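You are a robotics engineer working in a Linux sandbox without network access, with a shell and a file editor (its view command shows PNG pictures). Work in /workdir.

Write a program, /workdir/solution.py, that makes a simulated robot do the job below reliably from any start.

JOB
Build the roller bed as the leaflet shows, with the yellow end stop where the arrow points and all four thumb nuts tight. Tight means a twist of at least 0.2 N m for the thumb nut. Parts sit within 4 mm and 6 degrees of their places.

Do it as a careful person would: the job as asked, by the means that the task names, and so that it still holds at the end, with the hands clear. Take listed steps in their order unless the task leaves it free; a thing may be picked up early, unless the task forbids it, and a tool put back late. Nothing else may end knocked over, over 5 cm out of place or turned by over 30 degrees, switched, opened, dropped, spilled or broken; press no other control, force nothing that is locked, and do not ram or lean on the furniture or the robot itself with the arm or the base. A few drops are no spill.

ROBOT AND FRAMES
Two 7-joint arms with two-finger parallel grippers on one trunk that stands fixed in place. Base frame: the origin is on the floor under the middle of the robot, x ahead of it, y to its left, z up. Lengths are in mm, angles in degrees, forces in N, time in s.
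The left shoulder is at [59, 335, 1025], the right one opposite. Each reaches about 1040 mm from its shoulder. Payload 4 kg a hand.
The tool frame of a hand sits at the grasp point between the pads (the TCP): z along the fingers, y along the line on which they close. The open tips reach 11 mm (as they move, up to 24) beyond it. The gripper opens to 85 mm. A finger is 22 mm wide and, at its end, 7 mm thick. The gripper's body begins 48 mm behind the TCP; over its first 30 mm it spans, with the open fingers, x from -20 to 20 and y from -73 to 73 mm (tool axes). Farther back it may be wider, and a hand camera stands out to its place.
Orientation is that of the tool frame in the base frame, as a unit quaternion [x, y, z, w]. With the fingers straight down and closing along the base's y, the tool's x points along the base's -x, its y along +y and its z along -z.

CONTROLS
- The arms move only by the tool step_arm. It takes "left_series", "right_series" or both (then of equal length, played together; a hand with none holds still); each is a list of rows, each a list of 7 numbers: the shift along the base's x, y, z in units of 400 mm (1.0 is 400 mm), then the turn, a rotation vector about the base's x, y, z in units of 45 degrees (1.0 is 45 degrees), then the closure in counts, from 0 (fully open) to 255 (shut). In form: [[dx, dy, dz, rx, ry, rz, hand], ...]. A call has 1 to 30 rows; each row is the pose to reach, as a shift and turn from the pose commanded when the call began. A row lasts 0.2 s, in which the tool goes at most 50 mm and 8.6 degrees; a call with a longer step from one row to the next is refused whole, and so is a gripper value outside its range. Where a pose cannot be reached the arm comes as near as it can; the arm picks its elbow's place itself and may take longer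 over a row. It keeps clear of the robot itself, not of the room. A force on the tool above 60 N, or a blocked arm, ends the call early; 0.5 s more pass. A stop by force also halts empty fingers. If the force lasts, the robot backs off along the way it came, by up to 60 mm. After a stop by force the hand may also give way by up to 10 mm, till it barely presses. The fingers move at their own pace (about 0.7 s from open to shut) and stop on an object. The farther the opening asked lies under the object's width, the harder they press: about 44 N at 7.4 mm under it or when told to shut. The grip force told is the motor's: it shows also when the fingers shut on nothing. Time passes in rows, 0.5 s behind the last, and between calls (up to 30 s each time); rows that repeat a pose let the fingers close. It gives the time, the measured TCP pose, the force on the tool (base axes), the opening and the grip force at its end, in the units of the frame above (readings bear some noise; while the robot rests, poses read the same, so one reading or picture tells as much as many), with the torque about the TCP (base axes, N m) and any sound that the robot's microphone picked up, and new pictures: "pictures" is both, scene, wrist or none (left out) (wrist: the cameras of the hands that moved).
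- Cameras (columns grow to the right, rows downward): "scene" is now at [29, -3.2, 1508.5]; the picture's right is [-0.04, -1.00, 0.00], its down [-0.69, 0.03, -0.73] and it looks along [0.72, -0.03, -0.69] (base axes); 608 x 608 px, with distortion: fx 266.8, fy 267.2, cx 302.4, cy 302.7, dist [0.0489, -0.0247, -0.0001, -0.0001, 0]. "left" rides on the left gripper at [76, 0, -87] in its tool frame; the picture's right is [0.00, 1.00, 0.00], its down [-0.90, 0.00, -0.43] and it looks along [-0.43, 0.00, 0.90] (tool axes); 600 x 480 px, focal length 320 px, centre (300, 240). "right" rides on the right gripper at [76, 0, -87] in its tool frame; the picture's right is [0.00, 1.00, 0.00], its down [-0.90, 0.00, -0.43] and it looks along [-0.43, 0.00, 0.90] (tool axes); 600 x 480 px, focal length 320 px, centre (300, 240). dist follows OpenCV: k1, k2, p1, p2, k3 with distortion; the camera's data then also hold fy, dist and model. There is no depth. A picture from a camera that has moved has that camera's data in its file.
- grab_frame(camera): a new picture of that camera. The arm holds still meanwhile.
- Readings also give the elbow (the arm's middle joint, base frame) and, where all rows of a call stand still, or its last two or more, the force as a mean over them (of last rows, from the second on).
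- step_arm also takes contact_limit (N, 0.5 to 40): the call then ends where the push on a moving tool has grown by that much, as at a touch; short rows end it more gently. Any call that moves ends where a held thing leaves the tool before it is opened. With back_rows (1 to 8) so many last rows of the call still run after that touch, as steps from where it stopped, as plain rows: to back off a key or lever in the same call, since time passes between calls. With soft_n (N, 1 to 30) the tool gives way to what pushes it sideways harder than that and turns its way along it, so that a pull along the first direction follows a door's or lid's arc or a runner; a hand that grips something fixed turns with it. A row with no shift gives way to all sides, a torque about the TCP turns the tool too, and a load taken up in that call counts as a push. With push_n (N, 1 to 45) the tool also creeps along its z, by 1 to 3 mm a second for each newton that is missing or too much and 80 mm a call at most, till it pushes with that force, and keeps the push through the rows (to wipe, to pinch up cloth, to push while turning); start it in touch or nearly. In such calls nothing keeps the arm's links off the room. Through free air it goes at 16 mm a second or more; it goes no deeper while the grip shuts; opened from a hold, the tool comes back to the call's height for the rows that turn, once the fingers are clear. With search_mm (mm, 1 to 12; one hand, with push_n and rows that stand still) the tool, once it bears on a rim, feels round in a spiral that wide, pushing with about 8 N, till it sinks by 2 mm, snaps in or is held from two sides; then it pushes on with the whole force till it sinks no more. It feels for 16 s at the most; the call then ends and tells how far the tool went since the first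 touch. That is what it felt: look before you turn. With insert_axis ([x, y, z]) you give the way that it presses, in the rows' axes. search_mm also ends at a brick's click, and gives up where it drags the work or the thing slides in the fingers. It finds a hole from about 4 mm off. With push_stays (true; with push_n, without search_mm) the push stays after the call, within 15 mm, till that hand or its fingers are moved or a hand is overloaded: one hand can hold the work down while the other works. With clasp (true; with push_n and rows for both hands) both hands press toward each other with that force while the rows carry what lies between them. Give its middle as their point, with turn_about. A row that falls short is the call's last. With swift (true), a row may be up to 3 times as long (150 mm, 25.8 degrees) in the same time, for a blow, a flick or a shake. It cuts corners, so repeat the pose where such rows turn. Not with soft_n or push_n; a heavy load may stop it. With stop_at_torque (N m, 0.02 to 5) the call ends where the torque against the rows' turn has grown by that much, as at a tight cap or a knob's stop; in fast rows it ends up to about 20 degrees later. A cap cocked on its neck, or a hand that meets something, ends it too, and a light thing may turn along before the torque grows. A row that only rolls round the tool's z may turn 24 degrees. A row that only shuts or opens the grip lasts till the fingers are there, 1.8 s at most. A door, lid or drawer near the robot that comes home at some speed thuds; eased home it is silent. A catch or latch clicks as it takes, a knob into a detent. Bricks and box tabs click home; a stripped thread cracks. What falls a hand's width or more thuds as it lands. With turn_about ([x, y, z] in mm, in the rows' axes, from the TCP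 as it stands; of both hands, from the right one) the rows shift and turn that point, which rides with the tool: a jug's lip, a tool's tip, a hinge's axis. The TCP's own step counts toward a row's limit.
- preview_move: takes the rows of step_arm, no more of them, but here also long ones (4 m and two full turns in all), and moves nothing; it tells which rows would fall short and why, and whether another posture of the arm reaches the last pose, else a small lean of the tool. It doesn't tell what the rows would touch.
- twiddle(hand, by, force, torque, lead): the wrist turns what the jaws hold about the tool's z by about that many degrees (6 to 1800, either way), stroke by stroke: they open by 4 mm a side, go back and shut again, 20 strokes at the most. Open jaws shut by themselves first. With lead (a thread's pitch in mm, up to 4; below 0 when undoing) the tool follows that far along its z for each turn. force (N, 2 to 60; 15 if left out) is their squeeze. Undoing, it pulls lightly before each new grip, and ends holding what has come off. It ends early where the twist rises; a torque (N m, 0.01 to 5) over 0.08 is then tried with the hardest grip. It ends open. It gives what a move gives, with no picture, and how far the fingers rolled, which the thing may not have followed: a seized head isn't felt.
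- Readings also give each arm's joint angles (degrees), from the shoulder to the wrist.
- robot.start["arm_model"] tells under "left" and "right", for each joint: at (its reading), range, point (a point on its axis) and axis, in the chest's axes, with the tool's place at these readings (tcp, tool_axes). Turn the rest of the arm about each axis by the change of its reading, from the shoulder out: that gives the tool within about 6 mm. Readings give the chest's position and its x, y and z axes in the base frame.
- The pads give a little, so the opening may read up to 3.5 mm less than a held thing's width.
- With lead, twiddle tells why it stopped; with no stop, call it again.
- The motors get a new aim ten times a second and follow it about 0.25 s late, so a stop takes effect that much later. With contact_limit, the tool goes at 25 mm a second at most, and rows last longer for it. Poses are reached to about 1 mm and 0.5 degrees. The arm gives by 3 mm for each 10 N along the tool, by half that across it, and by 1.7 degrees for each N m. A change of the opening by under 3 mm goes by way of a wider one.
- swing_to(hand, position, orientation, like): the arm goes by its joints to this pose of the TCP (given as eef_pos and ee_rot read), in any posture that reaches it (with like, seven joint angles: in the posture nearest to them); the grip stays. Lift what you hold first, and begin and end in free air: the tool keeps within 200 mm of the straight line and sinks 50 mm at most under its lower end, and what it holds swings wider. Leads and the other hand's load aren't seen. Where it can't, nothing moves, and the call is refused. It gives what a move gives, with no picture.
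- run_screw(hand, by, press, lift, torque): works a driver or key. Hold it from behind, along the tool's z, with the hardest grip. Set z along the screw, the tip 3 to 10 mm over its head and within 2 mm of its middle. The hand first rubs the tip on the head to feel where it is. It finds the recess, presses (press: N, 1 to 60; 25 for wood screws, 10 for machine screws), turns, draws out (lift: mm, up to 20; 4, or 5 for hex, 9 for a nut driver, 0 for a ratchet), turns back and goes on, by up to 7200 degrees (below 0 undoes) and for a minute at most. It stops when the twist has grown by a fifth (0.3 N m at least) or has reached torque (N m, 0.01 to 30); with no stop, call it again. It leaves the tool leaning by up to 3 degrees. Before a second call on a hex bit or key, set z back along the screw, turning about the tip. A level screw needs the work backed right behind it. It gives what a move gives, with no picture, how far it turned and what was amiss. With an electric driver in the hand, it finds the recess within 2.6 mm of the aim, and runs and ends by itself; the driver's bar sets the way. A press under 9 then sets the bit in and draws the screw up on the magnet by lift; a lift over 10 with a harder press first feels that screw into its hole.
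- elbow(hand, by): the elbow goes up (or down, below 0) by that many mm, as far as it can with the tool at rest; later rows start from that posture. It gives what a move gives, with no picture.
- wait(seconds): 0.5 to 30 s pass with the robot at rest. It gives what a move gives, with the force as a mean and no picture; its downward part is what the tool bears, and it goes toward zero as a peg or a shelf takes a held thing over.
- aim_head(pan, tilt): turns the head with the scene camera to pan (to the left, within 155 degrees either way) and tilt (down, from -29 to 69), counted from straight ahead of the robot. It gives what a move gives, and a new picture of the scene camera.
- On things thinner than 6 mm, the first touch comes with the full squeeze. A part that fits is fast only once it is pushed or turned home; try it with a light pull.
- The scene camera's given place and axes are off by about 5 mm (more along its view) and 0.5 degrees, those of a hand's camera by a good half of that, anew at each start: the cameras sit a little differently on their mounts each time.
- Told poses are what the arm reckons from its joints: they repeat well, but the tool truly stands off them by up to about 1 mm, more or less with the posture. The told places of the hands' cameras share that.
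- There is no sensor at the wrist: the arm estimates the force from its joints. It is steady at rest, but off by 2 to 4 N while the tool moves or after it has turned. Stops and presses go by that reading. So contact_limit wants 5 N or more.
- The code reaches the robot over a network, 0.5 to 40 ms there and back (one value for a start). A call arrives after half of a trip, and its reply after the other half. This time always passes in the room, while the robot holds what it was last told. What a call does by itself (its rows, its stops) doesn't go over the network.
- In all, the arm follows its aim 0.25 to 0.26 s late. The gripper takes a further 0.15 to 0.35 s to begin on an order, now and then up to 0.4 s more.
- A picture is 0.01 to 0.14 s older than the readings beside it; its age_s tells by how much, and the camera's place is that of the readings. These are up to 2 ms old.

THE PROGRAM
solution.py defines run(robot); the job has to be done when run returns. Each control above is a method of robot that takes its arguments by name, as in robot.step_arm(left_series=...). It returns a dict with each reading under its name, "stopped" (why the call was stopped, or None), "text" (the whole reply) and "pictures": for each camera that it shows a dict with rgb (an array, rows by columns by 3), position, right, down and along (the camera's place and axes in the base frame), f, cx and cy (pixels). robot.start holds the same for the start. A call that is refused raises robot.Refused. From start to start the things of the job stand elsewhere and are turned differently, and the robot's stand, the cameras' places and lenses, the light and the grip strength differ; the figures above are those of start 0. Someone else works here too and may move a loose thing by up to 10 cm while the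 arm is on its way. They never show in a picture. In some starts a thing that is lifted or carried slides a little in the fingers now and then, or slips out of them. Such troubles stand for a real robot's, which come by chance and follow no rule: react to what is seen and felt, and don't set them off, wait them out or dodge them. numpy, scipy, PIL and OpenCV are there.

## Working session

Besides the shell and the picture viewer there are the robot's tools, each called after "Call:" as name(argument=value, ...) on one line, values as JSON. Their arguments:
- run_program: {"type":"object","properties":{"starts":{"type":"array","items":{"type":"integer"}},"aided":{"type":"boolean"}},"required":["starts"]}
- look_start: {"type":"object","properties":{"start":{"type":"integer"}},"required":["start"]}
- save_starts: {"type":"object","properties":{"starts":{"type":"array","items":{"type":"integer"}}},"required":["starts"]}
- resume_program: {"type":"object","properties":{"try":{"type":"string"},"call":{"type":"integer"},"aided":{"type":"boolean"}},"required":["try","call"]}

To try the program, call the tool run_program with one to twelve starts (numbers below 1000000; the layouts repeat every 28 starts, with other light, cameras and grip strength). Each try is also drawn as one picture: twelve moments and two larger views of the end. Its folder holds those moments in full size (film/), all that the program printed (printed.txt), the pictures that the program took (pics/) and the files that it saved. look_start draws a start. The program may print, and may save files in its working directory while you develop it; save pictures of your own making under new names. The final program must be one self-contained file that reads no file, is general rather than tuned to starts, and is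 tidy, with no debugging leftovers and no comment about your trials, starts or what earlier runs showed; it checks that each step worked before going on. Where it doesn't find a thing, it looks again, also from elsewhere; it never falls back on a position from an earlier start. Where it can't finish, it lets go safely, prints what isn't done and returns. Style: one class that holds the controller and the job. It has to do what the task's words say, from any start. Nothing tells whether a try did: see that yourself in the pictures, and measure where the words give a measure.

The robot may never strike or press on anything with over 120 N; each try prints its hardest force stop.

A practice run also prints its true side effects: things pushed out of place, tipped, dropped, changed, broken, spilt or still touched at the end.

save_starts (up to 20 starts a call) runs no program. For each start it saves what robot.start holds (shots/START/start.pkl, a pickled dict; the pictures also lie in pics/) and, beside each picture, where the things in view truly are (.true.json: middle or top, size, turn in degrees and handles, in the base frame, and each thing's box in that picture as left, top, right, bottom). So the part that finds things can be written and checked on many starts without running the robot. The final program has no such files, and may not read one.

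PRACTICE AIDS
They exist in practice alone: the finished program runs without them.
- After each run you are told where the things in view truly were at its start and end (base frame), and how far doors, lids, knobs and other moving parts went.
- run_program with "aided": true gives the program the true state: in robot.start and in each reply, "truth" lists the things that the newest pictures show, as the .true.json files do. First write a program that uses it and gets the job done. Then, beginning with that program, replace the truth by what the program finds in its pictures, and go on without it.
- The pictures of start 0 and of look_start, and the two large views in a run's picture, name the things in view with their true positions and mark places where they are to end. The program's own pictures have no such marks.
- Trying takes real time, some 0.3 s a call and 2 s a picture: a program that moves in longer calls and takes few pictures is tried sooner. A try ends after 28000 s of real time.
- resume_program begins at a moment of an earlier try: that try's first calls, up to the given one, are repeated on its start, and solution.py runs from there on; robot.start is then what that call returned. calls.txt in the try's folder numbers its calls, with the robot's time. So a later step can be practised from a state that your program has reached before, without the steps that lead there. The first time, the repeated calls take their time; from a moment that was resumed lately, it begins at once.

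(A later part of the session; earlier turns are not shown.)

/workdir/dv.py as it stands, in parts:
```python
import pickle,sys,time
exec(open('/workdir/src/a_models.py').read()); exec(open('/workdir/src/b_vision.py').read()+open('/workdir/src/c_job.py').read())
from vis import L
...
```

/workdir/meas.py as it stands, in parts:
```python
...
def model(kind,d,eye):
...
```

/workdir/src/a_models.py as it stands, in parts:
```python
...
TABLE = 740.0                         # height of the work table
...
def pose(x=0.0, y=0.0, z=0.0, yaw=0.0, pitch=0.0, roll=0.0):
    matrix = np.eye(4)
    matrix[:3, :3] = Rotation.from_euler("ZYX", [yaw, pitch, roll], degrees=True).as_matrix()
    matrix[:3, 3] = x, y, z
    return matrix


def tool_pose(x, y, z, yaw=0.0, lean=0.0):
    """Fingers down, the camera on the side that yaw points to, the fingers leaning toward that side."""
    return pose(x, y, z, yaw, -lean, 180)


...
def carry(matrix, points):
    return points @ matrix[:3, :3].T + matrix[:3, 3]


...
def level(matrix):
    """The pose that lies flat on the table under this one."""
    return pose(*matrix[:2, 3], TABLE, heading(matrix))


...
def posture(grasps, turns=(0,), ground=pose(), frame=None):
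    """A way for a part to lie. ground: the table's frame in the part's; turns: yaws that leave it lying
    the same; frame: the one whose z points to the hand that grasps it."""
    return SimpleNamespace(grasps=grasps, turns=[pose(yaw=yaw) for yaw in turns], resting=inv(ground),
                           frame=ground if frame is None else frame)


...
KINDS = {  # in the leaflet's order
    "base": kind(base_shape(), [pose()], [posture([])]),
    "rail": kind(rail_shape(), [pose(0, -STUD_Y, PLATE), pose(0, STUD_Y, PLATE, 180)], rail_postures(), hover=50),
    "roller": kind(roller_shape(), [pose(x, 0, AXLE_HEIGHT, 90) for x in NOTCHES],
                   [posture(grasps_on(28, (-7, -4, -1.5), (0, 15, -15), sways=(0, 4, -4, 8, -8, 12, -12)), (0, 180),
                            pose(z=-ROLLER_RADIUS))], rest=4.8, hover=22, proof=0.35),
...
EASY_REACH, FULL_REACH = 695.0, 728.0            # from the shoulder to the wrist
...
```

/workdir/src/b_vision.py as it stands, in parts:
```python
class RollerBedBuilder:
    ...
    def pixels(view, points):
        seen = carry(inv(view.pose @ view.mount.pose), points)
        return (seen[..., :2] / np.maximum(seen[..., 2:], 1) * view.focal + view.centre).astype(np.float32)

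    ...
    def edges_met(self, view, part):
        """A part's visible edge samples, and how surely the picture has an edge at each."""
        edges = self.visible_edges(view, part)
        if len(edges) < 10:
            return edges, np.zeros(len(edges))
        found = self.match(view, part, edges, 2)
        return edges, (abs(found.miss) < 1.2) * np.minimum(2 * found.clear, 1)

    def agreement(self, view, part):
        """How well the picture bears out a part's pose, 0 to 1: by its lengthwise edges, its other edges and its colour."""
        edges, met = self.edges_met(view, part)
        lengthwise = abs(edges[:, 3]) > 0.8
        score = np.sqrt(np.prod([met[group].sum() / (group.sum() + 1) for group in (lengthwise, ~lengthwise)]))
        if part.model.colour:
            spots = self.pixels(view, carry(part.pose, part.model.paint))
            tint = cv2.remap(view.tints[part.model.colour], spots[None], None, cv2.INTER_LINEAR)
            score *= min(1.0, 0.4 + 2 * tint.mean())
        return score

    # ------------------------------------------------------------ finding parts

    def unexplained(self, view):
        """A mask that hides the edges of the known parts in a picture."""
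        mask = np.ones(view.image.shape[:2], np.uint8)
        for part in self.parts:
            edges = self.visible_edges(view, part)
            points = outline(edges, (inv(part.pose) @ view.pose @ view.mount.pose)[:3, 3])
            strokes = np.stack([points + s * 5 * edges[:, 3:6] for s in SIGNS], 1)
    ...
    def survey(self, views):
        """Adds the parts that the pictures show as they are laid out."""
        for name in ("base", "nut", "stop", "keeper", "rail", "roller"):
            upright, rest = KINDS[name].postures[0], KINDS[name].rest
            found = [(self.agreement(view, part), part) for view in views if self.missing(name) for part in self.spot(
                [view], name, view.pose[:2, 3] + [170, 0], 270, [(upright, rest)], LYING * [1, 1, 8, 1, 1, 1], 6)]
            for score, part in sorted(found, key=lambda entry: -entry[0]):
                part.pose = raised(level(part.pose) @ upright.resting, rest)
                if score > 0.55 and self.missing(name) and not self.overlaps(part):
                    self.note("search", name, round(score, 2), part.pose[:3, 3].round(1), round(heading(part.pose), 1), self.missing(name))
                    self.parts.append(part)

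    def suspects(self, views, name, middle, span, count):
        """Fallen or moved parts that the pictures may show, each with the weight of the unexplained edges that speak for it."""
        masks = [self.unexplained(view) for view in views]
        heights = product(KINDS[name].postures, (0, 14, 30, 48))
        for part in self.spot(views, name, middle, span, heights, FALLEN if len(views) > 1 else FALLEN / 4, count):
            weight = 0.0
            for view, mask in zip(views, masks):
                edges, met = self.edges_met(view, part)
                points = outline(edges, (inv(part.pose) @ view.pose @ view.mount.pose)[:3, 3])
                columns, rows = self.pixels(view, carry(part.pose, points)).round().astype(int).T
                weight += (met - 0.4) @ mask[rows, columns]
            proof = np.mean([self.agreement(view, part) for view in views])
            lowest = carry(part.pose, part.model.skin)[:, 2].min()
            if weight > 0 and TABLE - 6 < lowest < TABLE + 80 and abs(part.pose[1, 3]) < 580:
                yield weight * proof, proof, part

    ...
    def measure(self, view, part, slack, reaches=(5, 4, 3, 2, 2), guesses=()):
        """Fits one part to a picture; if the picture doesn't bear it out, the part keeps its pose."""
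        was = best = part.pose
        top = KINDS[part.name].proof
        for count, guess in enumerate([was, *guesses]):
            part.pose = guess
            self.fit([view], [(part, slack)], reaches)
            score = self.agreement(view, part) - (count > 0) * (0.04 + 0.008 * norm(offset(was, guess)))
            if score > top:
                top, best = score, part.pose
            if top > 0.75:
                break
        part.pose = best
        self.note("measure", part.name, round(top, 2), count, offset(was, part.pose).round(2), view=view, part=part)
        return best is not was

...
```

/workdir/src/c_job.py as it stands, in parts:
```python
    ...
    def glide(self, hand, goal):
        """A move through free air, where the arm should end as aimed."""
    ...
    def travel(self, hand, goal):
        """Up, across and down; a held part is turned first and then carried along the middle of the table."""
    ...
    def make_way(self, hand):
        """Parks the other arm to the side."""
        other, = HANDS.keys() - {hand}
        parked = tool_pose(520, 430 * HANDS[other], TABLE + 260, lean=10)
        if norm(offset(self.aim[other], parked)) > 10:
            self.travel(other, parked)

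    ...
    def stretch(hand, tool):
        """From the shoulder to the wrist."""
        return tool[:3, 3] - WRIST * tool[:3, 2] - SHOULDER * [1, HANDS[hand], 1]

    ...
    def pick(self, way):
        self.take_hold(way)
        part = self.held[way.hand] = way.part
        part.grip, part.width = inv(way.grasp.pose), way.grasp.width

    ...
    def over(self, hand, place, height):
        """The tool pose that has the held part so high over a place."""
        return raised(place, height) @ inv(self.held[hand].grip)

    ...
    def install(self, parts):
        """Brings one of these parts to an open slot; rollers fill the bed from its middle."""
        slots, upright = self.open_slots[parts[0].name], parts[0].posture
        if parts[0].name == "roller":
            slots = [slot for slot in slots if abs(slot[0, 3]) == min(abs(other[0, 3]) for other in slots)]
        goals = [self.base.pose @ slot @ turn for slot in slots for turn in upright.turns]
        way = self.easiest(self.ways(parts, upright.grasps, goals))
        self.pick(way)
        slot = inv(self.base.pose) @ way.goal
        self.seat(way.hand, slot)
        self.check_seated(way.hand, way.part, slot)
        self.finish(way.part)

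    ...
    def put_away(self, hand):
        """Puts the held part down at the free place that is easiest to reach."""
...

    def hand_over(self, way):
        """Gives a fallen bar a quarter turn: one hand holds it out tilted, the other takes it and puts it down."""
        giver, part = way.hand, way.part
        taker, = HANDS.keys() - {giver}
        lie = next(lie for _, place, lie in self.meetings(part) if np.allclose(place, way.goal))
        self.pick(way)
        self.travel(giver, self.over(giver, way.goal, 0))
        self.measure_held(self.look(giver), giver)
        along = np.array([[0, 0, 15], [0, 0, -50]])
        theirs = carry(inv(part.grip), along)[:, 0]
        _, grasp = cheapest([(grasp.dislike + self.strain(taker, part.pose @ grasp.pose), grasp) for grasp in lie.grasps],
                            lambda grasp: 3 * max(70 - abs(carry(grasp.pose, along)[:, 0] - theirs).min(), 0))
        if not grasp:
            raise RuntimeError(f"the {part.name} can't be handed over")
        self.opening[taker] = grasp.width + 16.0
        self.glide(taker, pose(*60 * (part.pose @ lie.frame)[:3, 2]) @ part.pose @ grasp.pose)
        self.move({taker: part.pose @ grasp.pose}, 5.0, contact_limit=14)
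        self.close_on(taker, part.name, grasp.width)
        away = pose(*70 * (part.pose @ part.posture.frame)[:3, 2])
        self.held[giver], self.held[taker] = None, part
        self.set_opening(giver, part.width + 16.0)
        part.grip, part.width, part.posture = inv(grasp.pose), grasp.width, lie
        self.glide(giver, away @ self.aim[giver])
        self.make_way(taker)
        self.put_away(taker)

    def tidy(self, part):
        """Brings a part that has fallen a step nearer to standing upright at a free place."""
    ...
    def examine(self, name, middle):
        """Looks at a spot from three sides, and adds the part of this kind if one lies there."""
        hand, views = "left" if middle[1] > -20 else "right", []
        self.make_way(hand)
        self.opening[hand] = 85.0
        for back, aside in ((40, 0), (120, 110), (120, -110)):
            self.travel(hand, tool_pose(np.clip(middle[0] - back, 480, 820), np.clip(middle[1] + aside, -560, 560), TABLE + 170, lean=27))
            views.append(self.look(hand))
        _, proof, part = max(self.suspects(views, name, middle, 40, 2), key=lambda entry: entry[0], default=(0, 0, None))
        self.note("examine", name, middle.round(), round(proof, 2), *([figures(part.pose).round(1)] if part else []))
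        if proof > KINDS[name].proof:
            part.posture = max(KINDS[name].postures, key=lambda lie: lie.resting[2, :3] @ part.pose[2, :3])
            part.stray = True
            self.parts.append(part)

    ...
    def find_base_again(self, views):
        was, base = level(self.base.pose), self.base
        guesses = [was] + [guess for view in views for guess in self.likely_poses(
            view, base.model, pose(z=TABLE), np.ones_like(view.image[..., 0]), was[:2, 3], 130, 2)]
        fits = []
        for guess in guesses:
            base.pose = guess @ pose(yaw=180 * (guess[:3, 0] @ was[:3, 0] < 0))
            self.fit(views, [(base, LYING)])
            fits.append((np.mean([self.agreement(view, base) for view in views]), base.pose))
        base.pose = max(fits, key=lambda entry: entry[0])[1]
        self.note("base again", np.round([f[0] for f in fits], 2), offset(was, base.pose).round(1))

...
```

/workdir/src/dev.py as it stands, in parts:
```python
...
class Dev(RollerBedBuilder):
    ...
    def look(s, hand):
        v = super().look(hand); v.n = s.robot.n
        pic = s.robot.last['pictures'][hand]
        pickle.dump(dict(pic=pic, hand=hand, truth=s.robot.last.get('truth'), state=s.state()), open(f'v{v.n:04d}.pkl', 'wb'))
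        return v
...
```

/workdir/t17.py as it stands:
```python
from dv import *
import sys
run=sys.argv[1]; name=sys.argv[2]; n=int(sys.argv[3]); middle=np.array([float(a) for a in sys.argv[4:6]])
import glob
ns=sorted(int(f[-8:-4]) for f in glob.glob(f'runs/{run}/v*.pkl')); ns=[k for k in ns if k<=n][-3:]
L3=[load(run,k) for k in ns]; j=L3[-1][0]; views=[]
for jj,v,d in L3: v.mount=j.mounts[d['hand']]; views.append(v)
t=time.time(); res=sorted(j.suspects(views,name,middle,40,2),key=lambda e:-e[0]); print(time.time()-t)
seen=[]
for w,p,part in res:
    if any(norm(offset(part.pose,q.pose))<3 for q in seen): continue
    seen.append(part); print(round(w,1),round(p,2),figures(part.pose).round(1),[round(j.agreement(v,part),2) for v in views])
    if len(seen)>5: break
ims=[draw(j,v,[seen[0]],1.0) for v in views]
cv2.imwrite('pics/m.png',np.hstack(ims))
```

```bash
cd /workdir && cp -r src src_v3 && python3 - <<'E'
import re
p='src/b_vision.py'; s=open(p).read()
old=s[s.index("    def agreement(self, view, part):"):s.index("    # ------------------------------------------------------------ finding parts")]
new='''    def agreement(self, views, part):
        """How well the pictures bear out a part's pose, 0 to 1: by its lengthwise edges, its other edges and its colour."""
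        edges, met = map(np.concatenate, zip(*[self.edges_met(view, part) for view in views]))
        if len(edges) < 10:
            return 0.0
        lengthwise = abs(edges[:, 3]) > 0.8
        score = np.sqrt(np.prod([(met[group].sum() + 1) / (group.sum() + 2.5) for group in (lengthwise, ~lengthwise)]))
        if part.model.colour:
            spots = carry(part.pose, part.model.paint)[None]
            tint = [cv2.remap(view.tints[part.model.colour], self.pixels(view, spots), None, cv2.INTER_LINEAR) for view in views]
            score *= min(1.0, 0.4 + 2 * np.mean(tint))
        return score

'''
s=s.replace(old,new)
s=s.replace("found = [(self.agreement(view, part), part)","found = [(self.agreement([view], part), part)")
s=s.replace("score = self.agreement(view, part) - (count","score = self.agreement([view], part) - (count")
s=s.replace("weight += (met - 0.4) @ mask[rows, columns]","weight += (met - 0.4) @ (mask[rows, columns] * np.where(abs(edges[:, 3]) > 0.8, 0.3, 1))")
s=s.replace("proof = np.mean([self.agreement(view, part) for view in views])","proof = self.agreement(views, part)")
open(p,'w').write(s)
p='src/c_job.py'; s=open(p).read()
s=s.replace("fits.append((np.mean([self.agreement(view, base) for view in views]), base.pose))","fits.append((self.agreement(views, base), base.pose))")
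open(p,'w').write(s)
E
sed -i 's/j.agreement(v,part)/j.agreement([v],part)/' t17.py
grep -h -E "examine|TRUTH|suspect" runs/022_start1/log.txt | cut -c1-140 | head -50
```

```text
36 t69 suspect rail 125.3 0.98 [669. 194. 749.  10.  -0.  85.]
43 t106 examine rail [669. 194.] 0.86 [669.4 195.4 750.1  10.1  -0.   89.8]
43 t106 TRUTH rail [672.0, 182.0, 750.0] 10.0 90 [740.0, 760.0]
95 t185 suspect rail 113.2 0.99 [676. 169. 750.  -6.  -0. 265.]
102 t223 examine rail [676. 169.] 0.69 [680.4 197.6 750.5 174.   -0.1 269.4]
102 t223 TRUTH rail [678.0, 184.0, 750.0] -6.0 90 [740.0, 760.0]
120 t246 suspect rail 113.2 0.99 [676. 168. 750.  -6.  -1. 265.]
127 t283 examine rail [676. 168.] 0.69 [679.8 197.5 750.1 173.9   0.  269.5]
127 t283 TRUTH rail [678.0, 184.0, 750.0] -6.0 90 [740.0, 760.0]
207 t404 suspect rail 106.1 0.95 [ 713. -227.  756.  176.   -2.  265.]
214 t441 examine rail [ 713. -227.] 0.57 [ 710.6 -254.   751.    -4.5   -0.   270. ]
214 t441 TRUTH rail [713.0, -239.0, 750.0] -4.0 90 [740.0, 760.0]
217 t450 suspect keeper 127.3 0.97 [ 683. -305.  743.  173.   -1.  359.]
224 t478 examine keeper [ 683. -305.] 0.75 [ 683.1 -304.9  740.4  173.    -0.   359.4]
224 t478 TRUTH keeper [684.0, -304.0, 751.0] -7.0 0 [740.0, 762.0]
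243 t500 suspect rail 113.2 0.99 [672. 175. 750.   0.  -0. 265.]
250 t537 examine rail [672. 175.] 0.71 [ 672.7  204.5  750.3 -179.6   -0.1  269.4]
250 t537 TRUTH rail [673.0, 191.0, 750.0] 0.0 90 [740.0, 760.0]
269 t564 suspect rail 104.3 0.95 [ 713. -227.  756.  176.   -2.  265.]
276 t601 examine rail [ 713. -227.] 0.57 [ 711.1 -254.1  750.    -4.5   -0.   270.1]
276 t601 TRUTH rail [713.0, -239.0, 750.0] -4.0 90 [740.0, 760.0]
```

```bash
cd /workdir && for r in 2 3 4; do echo == $r; grep -h -E "examine|TRUTH" runs/022_start$r/log.txt | cut -c1-120 | head -44; done
```

```text
== 2
43 t85 examine stop [574. -94.] 0.93 [571.9 -87.6 749.   91.5  -0.3 103.1]
43 t85 TRUTH stop [588.0, -87.0, 746.0] -89.0 104 [733.0, 758.0]
84 t162 examine stop [648.  23.] 0.94 [648.2  23.2 752.  144.5  -0.2 359.8]
84 t162 TRUTH stop [648.0, 23.0, 768.0] -36.0 0 [752.0, 784.0]
129 t238 examine keeper [674. 235.] 0.95 [ 674.2  235.2  740.  -165.3   -0.   359.3]
129 t238 TRUTH keeper [674.0, 235.0, 751.0] 15.0 0 [740.0, 762.0]
139 t256 examine nut [788. 352.] 0.86 [804.1 327.8 752.8  62.5  89.9   1.2]
139 t256 TRUTH nut [809.0, 335.0, 752.0] -28.0 90 [735.0, 770.0]
213 t370 examine keeper [ 718. -309.] 0.72 [ 718.  -308.9  747.2   14.    -0.3  107.4]
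213 t370 TRUTH keeper [721.0, -319.0, 746.0] 14.0 114 [733.0, 760.0]
== 3
44 t87 examine nut [ 857. -337.] 0.94 [ 880.2 -351.5  752.9  -91.8   89.9  176.9]
44 t87 TRUTH nut [880.0, -342.0, 752.0] -179.0 90 [735.0, 770.0]
96 t159 examine nut [ 865. -331.] 0.6 [ 889.9 -339.4  756.7  -93.2   -2.4  179.8]
96 t159 TRUTH nut [880.0, -342.0, 752.0] -179.0 90 [735.0, 770.0]
149 t232 examine nut [ 684. -169.] 0.21 [ 687.9 -167.5  755.5   80.4    0.3  185.6]
149 t232 TRUTH nut [756.0, -356.0, 749.0] 4.0 0 [740.0, 758.0]
155 t238 examine nut [ 890. -339.] 0.21 [ 931.2 -309.1  787.2 -142.5    8.8    6.3]
155 t238 TRUTH nut [880.0, -342.0, 752.0] -179.0 90 [735.0, 770.0]
162 t246 examine nut [557. 345.] 0.17 [544.4 380.4 795.4 168.9  84.7   0.8]
162 t246 TRUTH nut [756.0, -356.0, 749.0] 4.0 0 [740.0, 758.0]
172 t265 examine nut [ 941. -110.] 0.39 [ 922.6 -114.2  787.3  -93.3    0.7  167.8]
172 t265 TRUTH nut [880.0, -342.0, 752.0] -179.0 90 [735.0, 770.0]
178 t271 examine nut [ 910. -129.] 0.4 [ 922.2 -114.5  787.4  -92.9   -3.3  168.1]
178 t271 TRUTH nut [880.0, -342.0, 752.0] -179.0 90 [735.0, 770.0]
205 t311 examine nut [ 865. -335.] 0.52 [ 896.3 -340.2  741.5 -175.1   37.3    4.6]
205 t311 TRUTH nut [880.0, -342.0, 752.0] -179.0 90 [735.0, 770.0]
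248 t370 examine nut [ 736. -351.] 0.95 [ 740.2 -352.7  758.   180.     0.1  179.9]
248 t370 TRUTH nut [740.0, -353.0, 749.0] 143.0 180 [740.0, 758.0]
254 t377 examine nut [ 896. -337.] 0.56 [ 891.3 -338.9  756.2  -71.5    0.   172.6]
254 t377 TRUTH nut [880.0, -342.0, 752.0] -179.0 90 [735.0, 770.0]
261 t385 examine nut [601. 338.] 0.18 [ 558.1  354.6  754.7 -136.3    6.6  185.8]
261 t385 TRUTH nut [740.0, -353.0, 749.0] 143.0 180 [740.0, 758.0]
271 t403 examine nut [946. -99.] 0.53 [ 919.5 -108.9  770.   -34.   -12.4  355.6]
271 t403 TRUTH nut [880.0, -342.0, 752.0] -179.0 90 [735.0, 770.0]
292 t432 examine nut [ 568. -479.] 0.19 [ 533.7 -484.3  780.7   18.7   85.1    3.1]
292 t432 TRUTH nut [740.0, -353.0, 749.0] 143.0 180 [740.0, 758.0]
298 t439 examine nut [ 684. -169.] 0.25 [ 686.6 -167.5  753.1   80.5   -1.4  177.8]
298 t439 TRUTH nut [740.0, -353.0, 749.0] 143.0 180 [740.0, 758.0]
305 t448 examine nut [691.  19.] 0.18 [ 694.3   55.   757.9 -179.5  -21.6  177. ]
305 t448 TRUTH nut [740.0, -353.0, 749.0] 143.0 180 [740.0, 758.0]
315 t468 examine nut [ 927. -124.] 0.53 [ 916.8 -106.4  807.  -115.1    5.   175.4]
315 t468 TRUTH nut [880.0, -342.0, 752.0] -179.0 90 [735.0, 770.0]
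336 t496 examine nut [532. 401.] 0.17 [540.4 389.2 780.5 169.4  86.9   0.9]
336 t496 TRUTH nut [740.0, -353.0, 749.0] 143.0 180 [740.0, 758.0]
343 t506 examine nut [ 684. -169.] 0.22 [ 664.2 -165.1  756.5   80.3    6.   178.6]
343 t506 TRUTH nut [740.0, -353.0, 749.0] 143.0 180 [740.0, 758.0]
349 t512 examine nut [ 563. -470.] 0.2 [ 574.7 -501.7  783.1   12.5   89.2  179. ]
349 t512 TRUTH nut [740.0, -353.0, 749.0] 143.0 180 [740.0, 758.0]
359 t532 examine nut [ 932. -112.] 0.41 [ 922.4 -114.2  786.7  -93.2    0.   167.6]
359 t532 TRUTH nut [880.0, -342.0, 752.0] -179.0 90 [735.0, 770.0]
== 4
45 t111 examine rail [663. -40.] 0.87 [663.4 -40.7 752.1 -79.3  -0.1   0.2]
45 t111 TRUTH rail [663.0, -41.0, 766.0] -79.0 0 [752.0, 780.0]
94 t185 examine roller [750. 290.] 0.64 [746.7 287.2 763.7 -73.8  -6.3   0. ]
94 t185 TRUTH roller [746.0, 288.0, 766.0] -74.0 35 [732.0, 800.0]
104 t202 examine nut [769. 300.] 0.91 [ 768.1  300.1  740.8 -163.3   -0.8    0.5]
104 t202 TRUTH nut [769.0, 300.0, 749.0] -13.0 0 [740.0, 758.0]
168 t301 examine keeper [ 709. -111.] 0.84 [ 708.9 -111.5  758.5  -39.6   -3.7    2.8]
168 t301 TRUTH keeper [708.0, -112.0, 770.0] -40.0 5 [748.0, 791.0]
```

```bash
cd /workdir && for a in "022_start1 rail 102 676 169" "022_start1 rail 214 713 -227" "022_start1 rail 43 669 194" "022_start2 keeper 213 718 -309" "022_start3 nut 96 865 -331" "022_start3 nut 271 946 -99" "022_start4 roller 94 750 290"; do echo "== $a"; python3 t17.py $a | head -4; done
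```

```text
== 022_start1 rail 102 676 169
7.8624913692474365
64.7 0.87 [676.8 169.8 750.3  -6.1  -0.  270.4] [np.float64(0.97), np.float64(0.76), np.float64(0.63)]
53.3 0.75 [680.1 197.6 750.6 174.   -0.1 269.4] [np.float64(0.98), np.float64(0.89), np.float64(0.21)]
41.5 0.69 [675.8 198.  750.6 173.9  -0.1 269.4] [np.float64(0.94), np.float64(0.69), np.float64(0.22)]
== 022_start1 rail 214 713 -227
7.11245584487915
80.0 0.89 [ 710.6 -254.   751.1   -4.5   -0.   270. ] [np.float64(0.94), np.float64(0.77), np.float64(0.63)]
51.1 0.76 [ 714.3 -254.3  751.    -4.4    0.   270.1] [np.float64(0.9), np.float64(0.45), np.float64(0.63)]
48.1 0.74 [ 696.7 -252.8  750.9   -4.5   -0.   270.2] [np.float64(0.89), np.float64(0.47), np.float64(0.63)]
== 022_start1 rail 43 669 194
6.830351114273071
132.6 0.87 [669.4 195.4 750.2  10.1  -0.1  89.8] [np.float64(0.92), np.float64(0.84), np.float64(0.8)]
35.3 0.64 [667.4 166.8 750.3  10.1  -0.1 270.2] [np.float64(0.92), np.float64(0.29), np.float64(0.44)]
32.9 0.63 [653.8 164.4 750.2  10.1  -0.2 270.3] [np.float64(0.91), np.float64(0.35), np.float64(0.43)]
== 022_start2 keeper 213 718 -309
2.4032235145568848
44.5 0.77 [ 718.1 -308.9  747.4   13.9   -0.4  107.8] [np.float64(0.66), np.float64(0.61), np.float64(0.92)]
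10.8 0.51 [ 713.2 -309.8  754.3   14.    -1.6  115.2] [np.float64(0.52), np.float64(0.62), np.float64(0.43)]
3.2 0.42 [ 715.8 -306.2  750.2 -166.     1.9  347.3] [np.float64(0.47), np.float64(0.53), np.float64(0.27)]
== 022_start3 nut 96 865 -331
1.0891754627227783
4.8 0.6 [ 890.1 -340.3  757.4  -71.4   -3.9  176.2] [np.float64(0.53), np.float64(0.61), np.float64(0.63)]
3.7 0.46 [ 896.7 -338.7  744.7 -174.6   43.   359.7] [np.float64(0.39), np.float64(0.52), np.float64(0.47)]
3.7 0.53 [ 887.8 -343.2  738.6   86.4    7.   352.6] [np.float64(0.42), np.float64(0.62), np.float64(0.52)]
== 022_start3 nut 271 946 -99
1.0960912704467773
14.6 0.45 [ 936.7  -98.4  752.4 -125.9   85.7  359.9] [np.float64(0.63), np.float64(0.2), np.float64(0.46)]
14.4 0.41 [ 927.9 -106.9  771.4  -71.4    1.1  186.5] [np.float64(0.39), np.float64(0.2), np.float64(0.68)]
14.1 0.44 [ 920.1 -120.2  787.5  -71.3    5.5  184.6] [np.float64(0.5), np.float64(0.34), np.float64(0.45)]
== 022_start4 roller 94 750 290
0.5200092792510986
28.5 0.65 [747.4 288.4 759.4 106.9   4.2 360. ] [np.float64(0.67), np.float64(0.62), np.float64(0.61)]
21.2 0.64 [746.7 287.  764.1 -73.8  -6.3   0. ] [np.float64(0.75), np.float64(0.55), np.float64(0.58)]
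1.5 0.44 [754.9 288.4 756.1 -76.7  -1.1 360. ] [np.float64(0.55), np.float64(0.31), np.float64(0.32)]
```

```bash
cd /workdir && python3 - <<'E'
p='src/c_job.py'; s=open(p).read()
old=s[s.index("        for back, aside in ((40, 0), (120, 110), (120, -110)):"):s.index("        _, proof, part = max(self.suspects(views, name, middle, 40, 2)")]
new='''        for back, aside in ((40, 0), (50, 115), (150, 0), (50, -115)):
            tool = tool_pose(max(middle[0] - back, 480), np.clip(middle[1] + aside, -560, 560), TABLE + 170, lean=27)
            while norm(self.stretch(hand, tool)) > EASY_REACH:
                tool = pose(-10) @ tool
            self.travel(hand, tool)
            views.append(self.look(hand))
'''
s=s.replace(old,new)
s=s.replace("Looks at a spot from three sides","Looks at a spot from four sides")
s=s.replace("        if proof > KINDS[name].proof:\n            part.posture","        if proof > KINDS[name].proof + 0.15:\n            part.posture")
s=s.replace('''        self.pick(way)
        self.travel(giver, self.over(giver, way.goal, 0))
''','''        self.pick(way)
        self.travel(giver, self.held_level(giver, way.goal))
        self.glide(giver, self.over(giver, way.goal, 0))
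''')
s=s.replace('''        self.make_way(taker)
        self.put_away(taker)
''','''        self.make_way(taker)
        self.glide(taker, self.held_level(taker, way.goal))
        self.put_away(taker)
''')
s=s.replace('''    def hand_over(self, way):''','''    def held_level(self, hand, place):
        """The tool pose that has the held part at a tilted place, but with the hand upright."""
        frame = self.held[hand].posture.frame
        return self.over(hand, level(place @ frame) @ inv(frame), place[2, 3] - TABLE)

    def hand_over(self, way):''')
open(p,'w').write(s)
E
cp src/script.py src/script_drop.py; printf 'RESUME=[]\ndef script(j): j.build()\n' > src/script.py; sh mk.sh
```

```text
(no output)
```

Call:
run_program(starts=[101,102,103,104])

```text
start 101: the program ran to its end; ended at 671 s after 406 calls; force stops 0; side effects: none; picture: runs/023_start101/film.png
truly, at the start (base frame, mm): roller bed base middle [699.0, -11.0, 769.0], turned -93.0 degrees; notched rail middle [692.0, 197.0, 754.0], turned 0.0 degrees; keeper strip middle [716.0, 235.0, 751.0], turned -1.0 degrees; notched rail middle [687.0, -214.0, 754.0], turned 3.0 degrees; keeper strip middle [711.0, -287.0, 751.0], turned -6.0 degrees; roller middle [553.0, 390.0, 759.0], turned -75.0 degrees; roller middle [611.0, 405.0, 759.0], turned -75.0 degrees; roller middle [669.0, 420.0, 759.0], turned -75.0 degrees; roller middle [580.0, -481.0, 759.0], turned -53.0 degrees; roller middle [628.0, -445.0, 759.0], turned -53.0 degrees; roller middle [676.0, -410.0, 759.0], turned -53.0 degrees; end stop middle [574.0, 65.0, 756.0], turned -91.0 degrees; thumb nut middle [742.0, 285.0, 749.0], turned 23.0 degrees; thumb nut middle [860.0, 323.0, 749.0],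 turned -8.0 degrees; thumb nut middle [829.0, -355.0, 749.0], turned -16.0 degrees; thumb nut middle [768.0, -435.0, 749.0], turned 6.0 degrees
truly, at the end (base frame, mm): roller bed base middle [654.0, -15.0, 769.0], turned -91.0 degrees; notched rail middle [580.0, -14.0, 766.0], turned -91.0 degrees; keeper strip middle [728.0, -17.0, 791.0], turned -91.0 degrees; notched rail middle [730.0, -17.0, 766.0], turned 89.0 degrees; keeper strip middle [579.0, -14.0, 791.0], turned 89.0 degrees; roller middle [655.0, 9.0, 775.0], turned -1.0 degrees; roller middle [654.0, -40.0, 775.0], turned -1.0 degrees; roller middle [656.0, 56.0, 775.0], turned -1.0 degrees; roller middle [653.0, -88.0, 775.0], turned -1.0 degrees; roller middle [652.0, -135.0, 775.0], turned -1.0 degrees; roller middle [657.0, 104.0, 775.0], turned -1.0 degrees; end stop middle [743.0, 185.0, 756.0], turned 0.0 degrees; thumb nut middle [742.0, 285.0, 749.0], turned 23.0 degrees; thumb nut middle [860.0, 323.0, 749.0], turned -8.0 degrees; thumb nut middle [829.0, -355.0, 749.0], turned -16.0 degrees; thumb nut middle [768.0, -435.0, 749.0], turned 6.0 degrees
Setback: the rail isn't where it was.
Setback: the rail slipped out of the fingers.
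Setback: the keeper isn't seen to sit in its place.
Giving up: a keeper is nowhere to be seen.
Not done: 1 x keeper, 1 x stop, 4 x nut

start 102: the program ran to its end; ended at 611 s after 387 calls; force stops 0; side effects: none; picture: runs/023_start102/film.png
truly, at the start (base frame, mm): roller bed base middle [735.0, -36.0, 769.0], turned -85.0 degrees; notched rail middle [696.0, 188.0, 754.0], turned -5.0 degrees; keeper strip middle [700.0, 237.0, 751.0], turned 0.0 degrees; notched rail middle [704.0, -238.0, 754.0], turned -2.0 degrees; keeper strip middle [695.0, -296.0, 751.0], turned -2.0 degrees; roller middle [564.0, 348.0, 759.0], turned -77.0 degrees; roller middle [623.0, 362.0, 759.0], turned -77.0 degrees; roller middle [681.0, 376.0, 759.0], turned -77.0 degrees; roller middle [558.0, -426.0, 759.0], turned -86.0 degrees; roller middle [618.0, -421.0, 759.0], turned -86.0 degrees; roller middle [678.0, -417.0, 759.0], turned -86.0 degrees; end stop middle [567.0, -36.0, 756.0], turned -96.0 degrees; thumb nut middle [784.0, 296.0, 749.0], turned -22.0 degrees; thumb nut middle [778.0, 399.0, 749.0], turned 17.0 degrees; thumb nut middle [841.0, -366.0, 749.0], turned 13.0 degrees; thumb nut middle [742.0, -436.0, 749.0], turned -20.0 degrees
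truly, at the end (base frame, mm): roller bed base middle [656.0, -23.0, 769.0], turned -87.0 degrees; notched rail middle [582.0, -27.0, 766.0], turned -87.0 degrees; keeper strip middle [581.0, -26.0, 791.0], turned -87.0 degrees; notched rail middle [731.0, -20.0, 766.0], turned 93.0 degrees; keeper strip middle [731.0, -19.0, 791.0], turned 93.0 degrees; roller middle [656.0, 1.0, 775.0], turned 3.0 degrees; roller middle [653.0, 48.0, 775.0], turned 3.0 degrees; roller middle [651.0, 96.0, 775.0], turned 3.0 degrees; roller middle [658.0, -47.0, 775.0], turned -177.0 degrees; roller middle [660.0, -95.0, 775.0], turned -177.0 degrees; roller middle [662.0, -143.0, 775.0], turned -178.0 degrees; end stop middle [646.0, 192.0, 756.0], turned -5.0 degrees; thumb nut middle [784.0, 296.0, 749.0], turned -22.0 degrees; thumb nut middle [778.0, 399.0, 749.0], turned 17.0 degrees; thumb nut middle [841.0, -366.0, 749.0], turned 13.0 degrees; thumb nut middle [742.0, -436.0, 749.0], turned -20.0 degrees
Setback: the rail isn't where it was.
Setback: the keeper isn't seen to sit in its place.
Giving up: a keeper is nowhere to be seen.
Not done: 1 x keeper, 1 x stop, 4 x nut

start 103: the program ran to its end; ended at 702 s after 445 calls; force stops 0; side effects: none; picture: runs/023_start103/film.png
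truly, at the start (base frame, mm): roller bed base middle [687.0, -17.0, 769.0], turned -92.0 degrees; notched rail middle [715.0, 182.0, 754.0], turned -1.0 degrees; keeper strip middle [684.0, 235.0, 751.0], turned -1.0 degrees; notched rail middle [690.0, -229.0, 754.0], turned 1.0 degrees; keeper strip middle [774.0, -275.0, 751.0], turned 0.0 degrees; roller middle [581.0, 400.0, 759.0], turned -79.0 degrees; roller middle [640.0, 411.0, 759.0], turned -79.0 degrees; roller middle [699.0, 422.0, 759.0], turned -79.0 degrees; roller middle [563.0, -403.0, 759.0], turned -90.0 degrees; roller middle [623.0, -403.0, 759.0], turned -90.0 degrees; roller middle [683.0, -403.0, 759.0], turned -90.0 degrees; end stop middle [554.0, -70.0, 756.0], turned -89.0 degrees; thumb nut middle [782.0, 289.0, 749.0], turned -25.0 degrees; thumb nut middle [692.0, 294.0, 749.0], turned 32.0 degrees; thumb nut middle [863.0, -344.0, 749.0], turned -24.0 degrees; thumb nut middle [754.0, -353.0, 749.0], turned -25.0 degrees
truly, at the end (base frame, mm): roller bed base middle [652.0, -20.0, 769.0], turned -91.0 degrees; notched rail middle [577.0, -19.0, 766.0], turned -91.0 degrees; keeper strip middle [577.0, -18.0, 791.0], turned -91.0 degrees; notched rail middle [727.0, -22.0, 766.0], turned 89.0 degrees; keeper strip middle [728.0, -21.0, 791.0], turned 89.0 degrees; roller middle [651.0, 3.0, 775.0], turned -1.0 degrees; roller middle [654.0, 51.0, 775.0], turned -1.0 degrees; roller middle [655.0, 99.0, 775.0], turned -1.0 degrees; roller middle [653.0, -44.0, 775.0], turned 179.0 degrees; roller middle [651.0, -92.0, 775.0], turned 179.0 degrees; roller middle [650.0, -140.0, 775.0], turned 178.0 degrees; end stop middle [666.0, 183.0, 756.0], turned -1.0 degrees; thumb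 nut middle [782.0, 289.0, 749.0], turned -25.0 degrees; thumb nut middle [692.0, 294.0, 749.0], turned 32.0 degrees; thumb nut middle [863.0, -344.0, 749.0], turned -24.0 degrees; thumb nut middle [754.0, -353.0, 749.0], turned -25.0 degrees
Setback: the rail isn't where it was.
Setback: the stop slipped out of the fingers.
Setback: the roller slipped out of the fingers.
Setback: the keeper isn't seen to sit in its place.
Giving up: a keeper is nowhere to be seen.
Not done: 1 x keeper, 1 x stop, 4 x nut

start 104: the program ran to its end; ended at 1468 s after 800 calls; force stops 0; side effects: none; picture: runs/023_start104/film.png
truly, at the start (base frame, mm): roller bed base middle [719.0, -25.0, 769.0], turned -91.0 degrees; notched rail middle [680.0, 193.0, 754.0], turned 0.0 degrees; keeper strip middle [736.0, 239.0, 751.0], turned 1.0 degrees; notched rail middle [669.0, -233.0, 754.0], turned -2.0 degrees; keeper strip middle [754.0, -292.0, 751.0], turned 0.0 degrees; roller middle [576.0, 414.0, 759.0], turned -97.0 degrees; roller middle [635.0, 407.0, 759.0], turned -97.0 degrees; roller middle [695.0, 399.0, 759.0], turned -97.0 degrees; roller middle [559.0, -467.0, 759.0], turned -72.0 degrees; roller middle [616.0, -448.0, 759.0], turned -72.0 degrees; roller middle [673.0, -429.0, 759.0], turned -72.0 degrees; end stop middle [548.0, -18.0, 756.0], turned -80.0 degrees; thumb nut middle [787.0, 294.0, 749.0], turned -16.0 degrees; thumb nut middle [676.0, 283.0, 749.0], turned -7.0 degrees; thumb nut middle [796.0, -341.0, 749.0], turned 0.0 degrees; thumb nut middle [860.0, -375.0, 749.0], turned -35.0 degrees
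truly, at the end (base frame, mm): roller bed base middle [652.0, -15.0, 769.0], turned -92.0 degrees; notched rail middle [577.0, -13.0, 766.0], turned -92.0 degrees; keeper strip middle [727.0, -16.0, 791.0], turned -92.0 degrees; notched rail middle [727.0, -16.0, 766.0], turned 88.0 degrees; keeper strip middle [578.0, -12.0, 791.0], turned 88.0 degrees; roller middle [654.0, 10.0, 775.0], turned -1.0 degrees; roller middle [655.0, 58.0, 775.0], turned -1.0 degrees; roller middle [656.0, 106.0, 775.0], turned -1.0 degrees; roller middle [652.0, -38.0, 775.0], turned 179.0 degrees; roller middle [651.0, -86.0, 775.0], turned 178.0 degrees; roller middle [650.0, -134.0, 775.0], turned 179.0 degrees; end stop middle [649.0, -159.0, 800.0], turned -2.0 degrees; thumb nut middle [731.0, 128.0, 793.0], turned -68.0 degrees; thumb nut middle [581.0, 132.0, 793.0], turned -45.0 degrees; thumb nut middle [573.0, -157.0, 797.0], turned -36.0 degrees; thumb nut middle [723.0, -162.0, 797.0], turned -97.0 degrees
Setback: a nut doesn't get tight.
The roller bed is built and its four nuts are tight.
```

```bash
cd /workdir; for r in 101 102 103 104; do echo == $r; grep -h -E "SETBACK|examine|suspect|real|CHECKPOINT|slide" runs/023_start$r/log.txt | cut -c1-120 | head -60; done
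```

```text
== 101
0 t0 CHECKPOINT stock
11 t36 CHECKPOINT stocked
37 t76 CHECKPOINT rail
37 t76 slide [699. -11. 740.] [645. -11. 740.] -90 ['stop']
69 t120 SETBACK the rail isn't where it was
75 t126 CHECKPOINT stock
83 t136 suspect rail 71.8 0.94 [ 755. -233.  741.    0.   -0.  360.]
92 t174 examine rail [ 755. -233.] 0.94 [ 755.2 -233.   740.3    0.4    0.1  360. ]
92 t174 CHECKPOINT stocked
104 t196 SETBACK the rail slipped out of the fingers
110 t203 CHECKPOINT stock
118 t215 suspect rail 50.1 0.94 [732. -17. 752.  89.  -0. 360.]
127 t254 examine rail [732. -17.] 0.88 [730.8 -17.6 752.1  88.7   0.  359.1]
127 t254 CHECKPOINT stocked
127 t254 CHECKPOINT rail
146 t287 CHECKPOINT roller
165 t312 CHECKPOINT roller
184 t337 CHECKPOINT roller
204 t363 CHECKPOINT roller
223 t385 CHECKPOINT roller
242 t408 CHECKPOINT roller
264 t440 CHECKPOINT keeper
264 t440 slide [656. -15. 741.] [641. -15. 741.] -91 []
298 t488 SETBACK the keeper isn't seen to sit in its place
304 t494 CHECKPOINT stock
312 t509 suspect keeper 3.2 0.42 [ 476. -506.  753.   29.    0.  359.]
321 t537 examine keeper [ 476. -506.] 0
321 t537 suspect keeper 3.0 0.44 [441. 424. 787. 168.  -2. 360.]
330 t547 examine keeper [441. 424.] 0.41 [444.3 406.2 752.6   9.5   1.2  96.5]
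330 t547 suspect keeper 2.2 0.5 [ 491. -460.  800.   26.    0.  115.]
339 t557 examine keeper [ 491. -460.] 0
342 t562 suspect keeper 16.1 0.69 [969. -39. 800. -92.  -0. 117.]
351 t589 examine keeper [969. -39.] 0.56 [985.5 -63.3 751.6  91.5  -0.3 113.8]
351 t589 suspect keeper 8.9 0.63 [1003.  -88.  743.   93.    0.  359.]
359 t597 examine keeper [1003.  -88.] 0.55 [987.1 -76.5 801.5 -83.2  -0.2 116.9]
359 t597 suspect keeper 7.7 0.58 [992.   1. 755. -86.   1. 359.]
370 t613 examine keeper [992.   1.] 0.5 [996.6 -31.5 751.9 -82.5   1.  116. ]
373 t618 suspect keeper 2.4 0.64 [1042.  178.  788. -178.   -0.    1.]
383 t645 examine keeper [1042.  178.] 0.43 [1073.   138.4  784.3   -3.8   -2.5  115.8]
383 t645 suspect keeper 2.3 0.48 [ 546. -544.  799. -143.   -1.  112.]
392 t655 examine keeper [ 546. -544.] 0
392 t655 suspect keeper 0.9 0.34 [ 585. -295.  779.  -42.    1.  115.]
400 t663 examine keeper [ 585. -295.] 0
400 t663 CHECKPOINT stocked
real 1098
== 102
0 t0 CHECKPOINT stock
11 t36 CHECKPOINT stocked
37 t76 CHECKPOINT rail
37 t76 slide [735. -34. 740.] [645. -22. 740.] -88 ['stop']
69 t119 SETBACK the rail isn't where it was
75 t125 CHECKPOINT stock
83 t134 suspect rail 66.1 0.91 [ 755. -217.  741.   -3.    0.    0.]
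92 t173 examine rail [ 755. -217.] 0.92 [ 754.8 -217.3  740.4   -2.6    0.   359.9]
92 t173 CHECKPOINT stocked
117 t215 CHECKPOINT rail
137 t244 CHECKPOINT roller
157 t271 CHECKPOINT roller
177 t296 CHECKPOINT roller
197 t324 CHECKPOINT roller
217 t348 CHECKPOINT roller
237 t373 CHECKPOINT roller
260 t403 CHECKPOINT keeper
283 t436 SETBACK the keeper isn't seen to sit in its place
289 t442 CHECKPOINT stock
297 t456 suspect keeper 1.9 0.41 [467. 395. 771. -21.  -2. 359.]
306 t482 examine keeper [467. 395.] 0
306 t482 suspect keeper 0.9 0.38 [ 497. -476.  769. -150.   -3.    1.]
315 t491 examine keeper [ 497. -476.] 0
315 t491 suspect keeper 0.1 0.31 [429. 415. 769. -20.   2. 360.]
324 t500 examine keeper [429. 415.] 0
327 t505 suspect keeper 3.2 0.52 [999.  25. 748.  92.  -1. 115.]
336 t532 examine keeper [999.  25.] 0.55 [991.2 -15.7 768.6  98.   -3.9 115.1]
336 t532 suspect keeper 3.2 0.5 [1010.   59.  750.  -93.   -1.  117.]
344 t540 examine keeper [1010.   59.] 0.53 [991.7  32.2 754.3  96.3   0.1   1.3]
344 t540 suspect keeper 3.2 0.52 [1003.  100.  741.  -84.    0.    1.]
352 t550 examine keeper [1003.  100.] 0.47 [994.6  72.5 764.  -83.7  -1.4 112.6]
355 t556 suspect keeper 4.1 0.64 [1059.  250.  754. -174.   -1.  360.]
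364 t584 examine keeper [1059.  250.] 0
364 t584 suspect keeper 2.9 0.49 [512. 372. 750.  14.  -1. 114.]
372 t594 examine keeper [512. 372.] 0
372 t594 suspect keeper 0.6 0.46 [ 534. -214.  799.   19.   -1.  114.]
381 t604 examine keeper [ 534. -214.] 0
381 t604 CHECKPOINT stocked
real 995
== 103
0 t0 CHECKPOINT stock
11 t37 CHECKPOINT stocked
16 t44 SETBACK the rail isn't where it was
22 t50 CHECKPOINT stock
30 t57 suspect rail 72.2 0.93 [759. 197. 740.  -2.  -0. 356.]
39 t96 examine rail [759. 197.] 0.91 [758.5 199.7 740.2  -1.7  -0.  359.9]
39 t96 CHECKPOINT stocked
64 t141 CHECKPOINT rail
64 t141 slide [687. -17. 740.] [645.  -5. 740.] -90 ['stop']
71 t149 SETBACK the stop slipped out of the fingers
77 t154 CHECKPOINT stock
85 t165 suspect stop 33.2 0.89 [557. -72. 740. -89.   0. 360.]
94 t183 examine stop [557. -72.] 0.92 [556.6 -71.2 740.3 -88.5   0.  359.9]
94 t183 CHECKPOINT stocked
110 t207 slide [687. -18. 740.] [642. -18. 740.] -90 []
148 t263 CHECKPOINT rail
168 t289 CHECKPOINT roller
188 t317 CHECKPOINT roller
208 t344 CHECKPOINT roller
228 t370 CHECKPOINT roller
248 t398 CHECKPOINT roller
256 t411 SETBACK the roller slipped out of the fingers
262 t418 CHECKPOINT stock
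270 t432 suspect roller 31.2 0.83 [ 688. -403.  756.   90.    2.    0.]
279 t443 examine roller [ 688. -403.] 0.75 [ 686.7 -402.2  758.9   90.     0.2    0. ]
279 t443 CHECKPOINT stocked
298 t467 CHECKPOINT roller
335 t520 CHECKPOINT keeper
358 t553 SETBACK the keeper isn't seen to sit in its place
364 t559 CHECKPOINT stock
372 t573 suspect keeper 5.5 0.58 [ 561.  412.  754. -172.    5.    4.]
381 t598 examine keeper [561. 412.] 0
384 t603 suspect keeper 3.8 0.57 [1138. -138.  740.  179.   -0.    0.]
393 t628 examine keeper [1138. -138.] 0
393 t628 suspect keeper 2.7 0.58 [1135.   72.  740. -179.   -1.    0.]
402 t640 examine keeper [1135.   72.] 0.56 [1157.8   42.4  778.5 -171.5    2.9  352.6]
402 t640 suspect keeper 2.6 0.68 [590. -14. 800.  90.  -1. 115.]
410 t648 examine keeper [590. -14.] 0
413 t653 suspect keeper 4.6 0.52 [566. 380. 782.  10.  -0. 356.]
422 t677 examine keeper [566. 380.] 0
422 t677 suspect keeper 3.2 0.49 [ 514. -364.  797.   -7.    1.  114.]
431 t687 examine keeper [ 514. -364.] 0
431 t687 suspect keeper 2.6 0.47 [ 548. -384.  787.  178.    2.    1.]
439 t695 examine keeper [ 548. -384.] 0
439 t695 CHECKPOINT stocked
real 1138
== 104
0 t0 CHECKPOINT stock
11 t36 CHECKPOINT stocked
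37 t77 CHECKPOINT rail
37 t77 slide [717. -25. 740.] [648.   0. 740.] -90 ['stop']
65 t116 slide [662. -12. 740.] [644. -12. 740.] -90 []
101 t167 CHECKPOINT rail
121 t194 CHECKPOINT roller
141 t223 CHECKPOINT roller
161 t249 CHECKPOINT roller
181 t277 CHECKPOINT roller
201 t303 CHECKPOINT roller
221 t329 CHECKPOINT roller
243 t359 CHECKPOINT keeper
266 t394 CHECKPOINT keeper
288 t426 CHECKPOINT stop
366 t582 CHECKPOINT nut
496 t853 SETBACK a nut doesn't get tight
502 t859 CHECKPOINT stock
507 t866 CHECKPOINT stocked
560 t961 CHECKPOINT nut
642 t1152 CHECKPOINT nut
794 t1462 CHECKPOINT nut
real 2842
```

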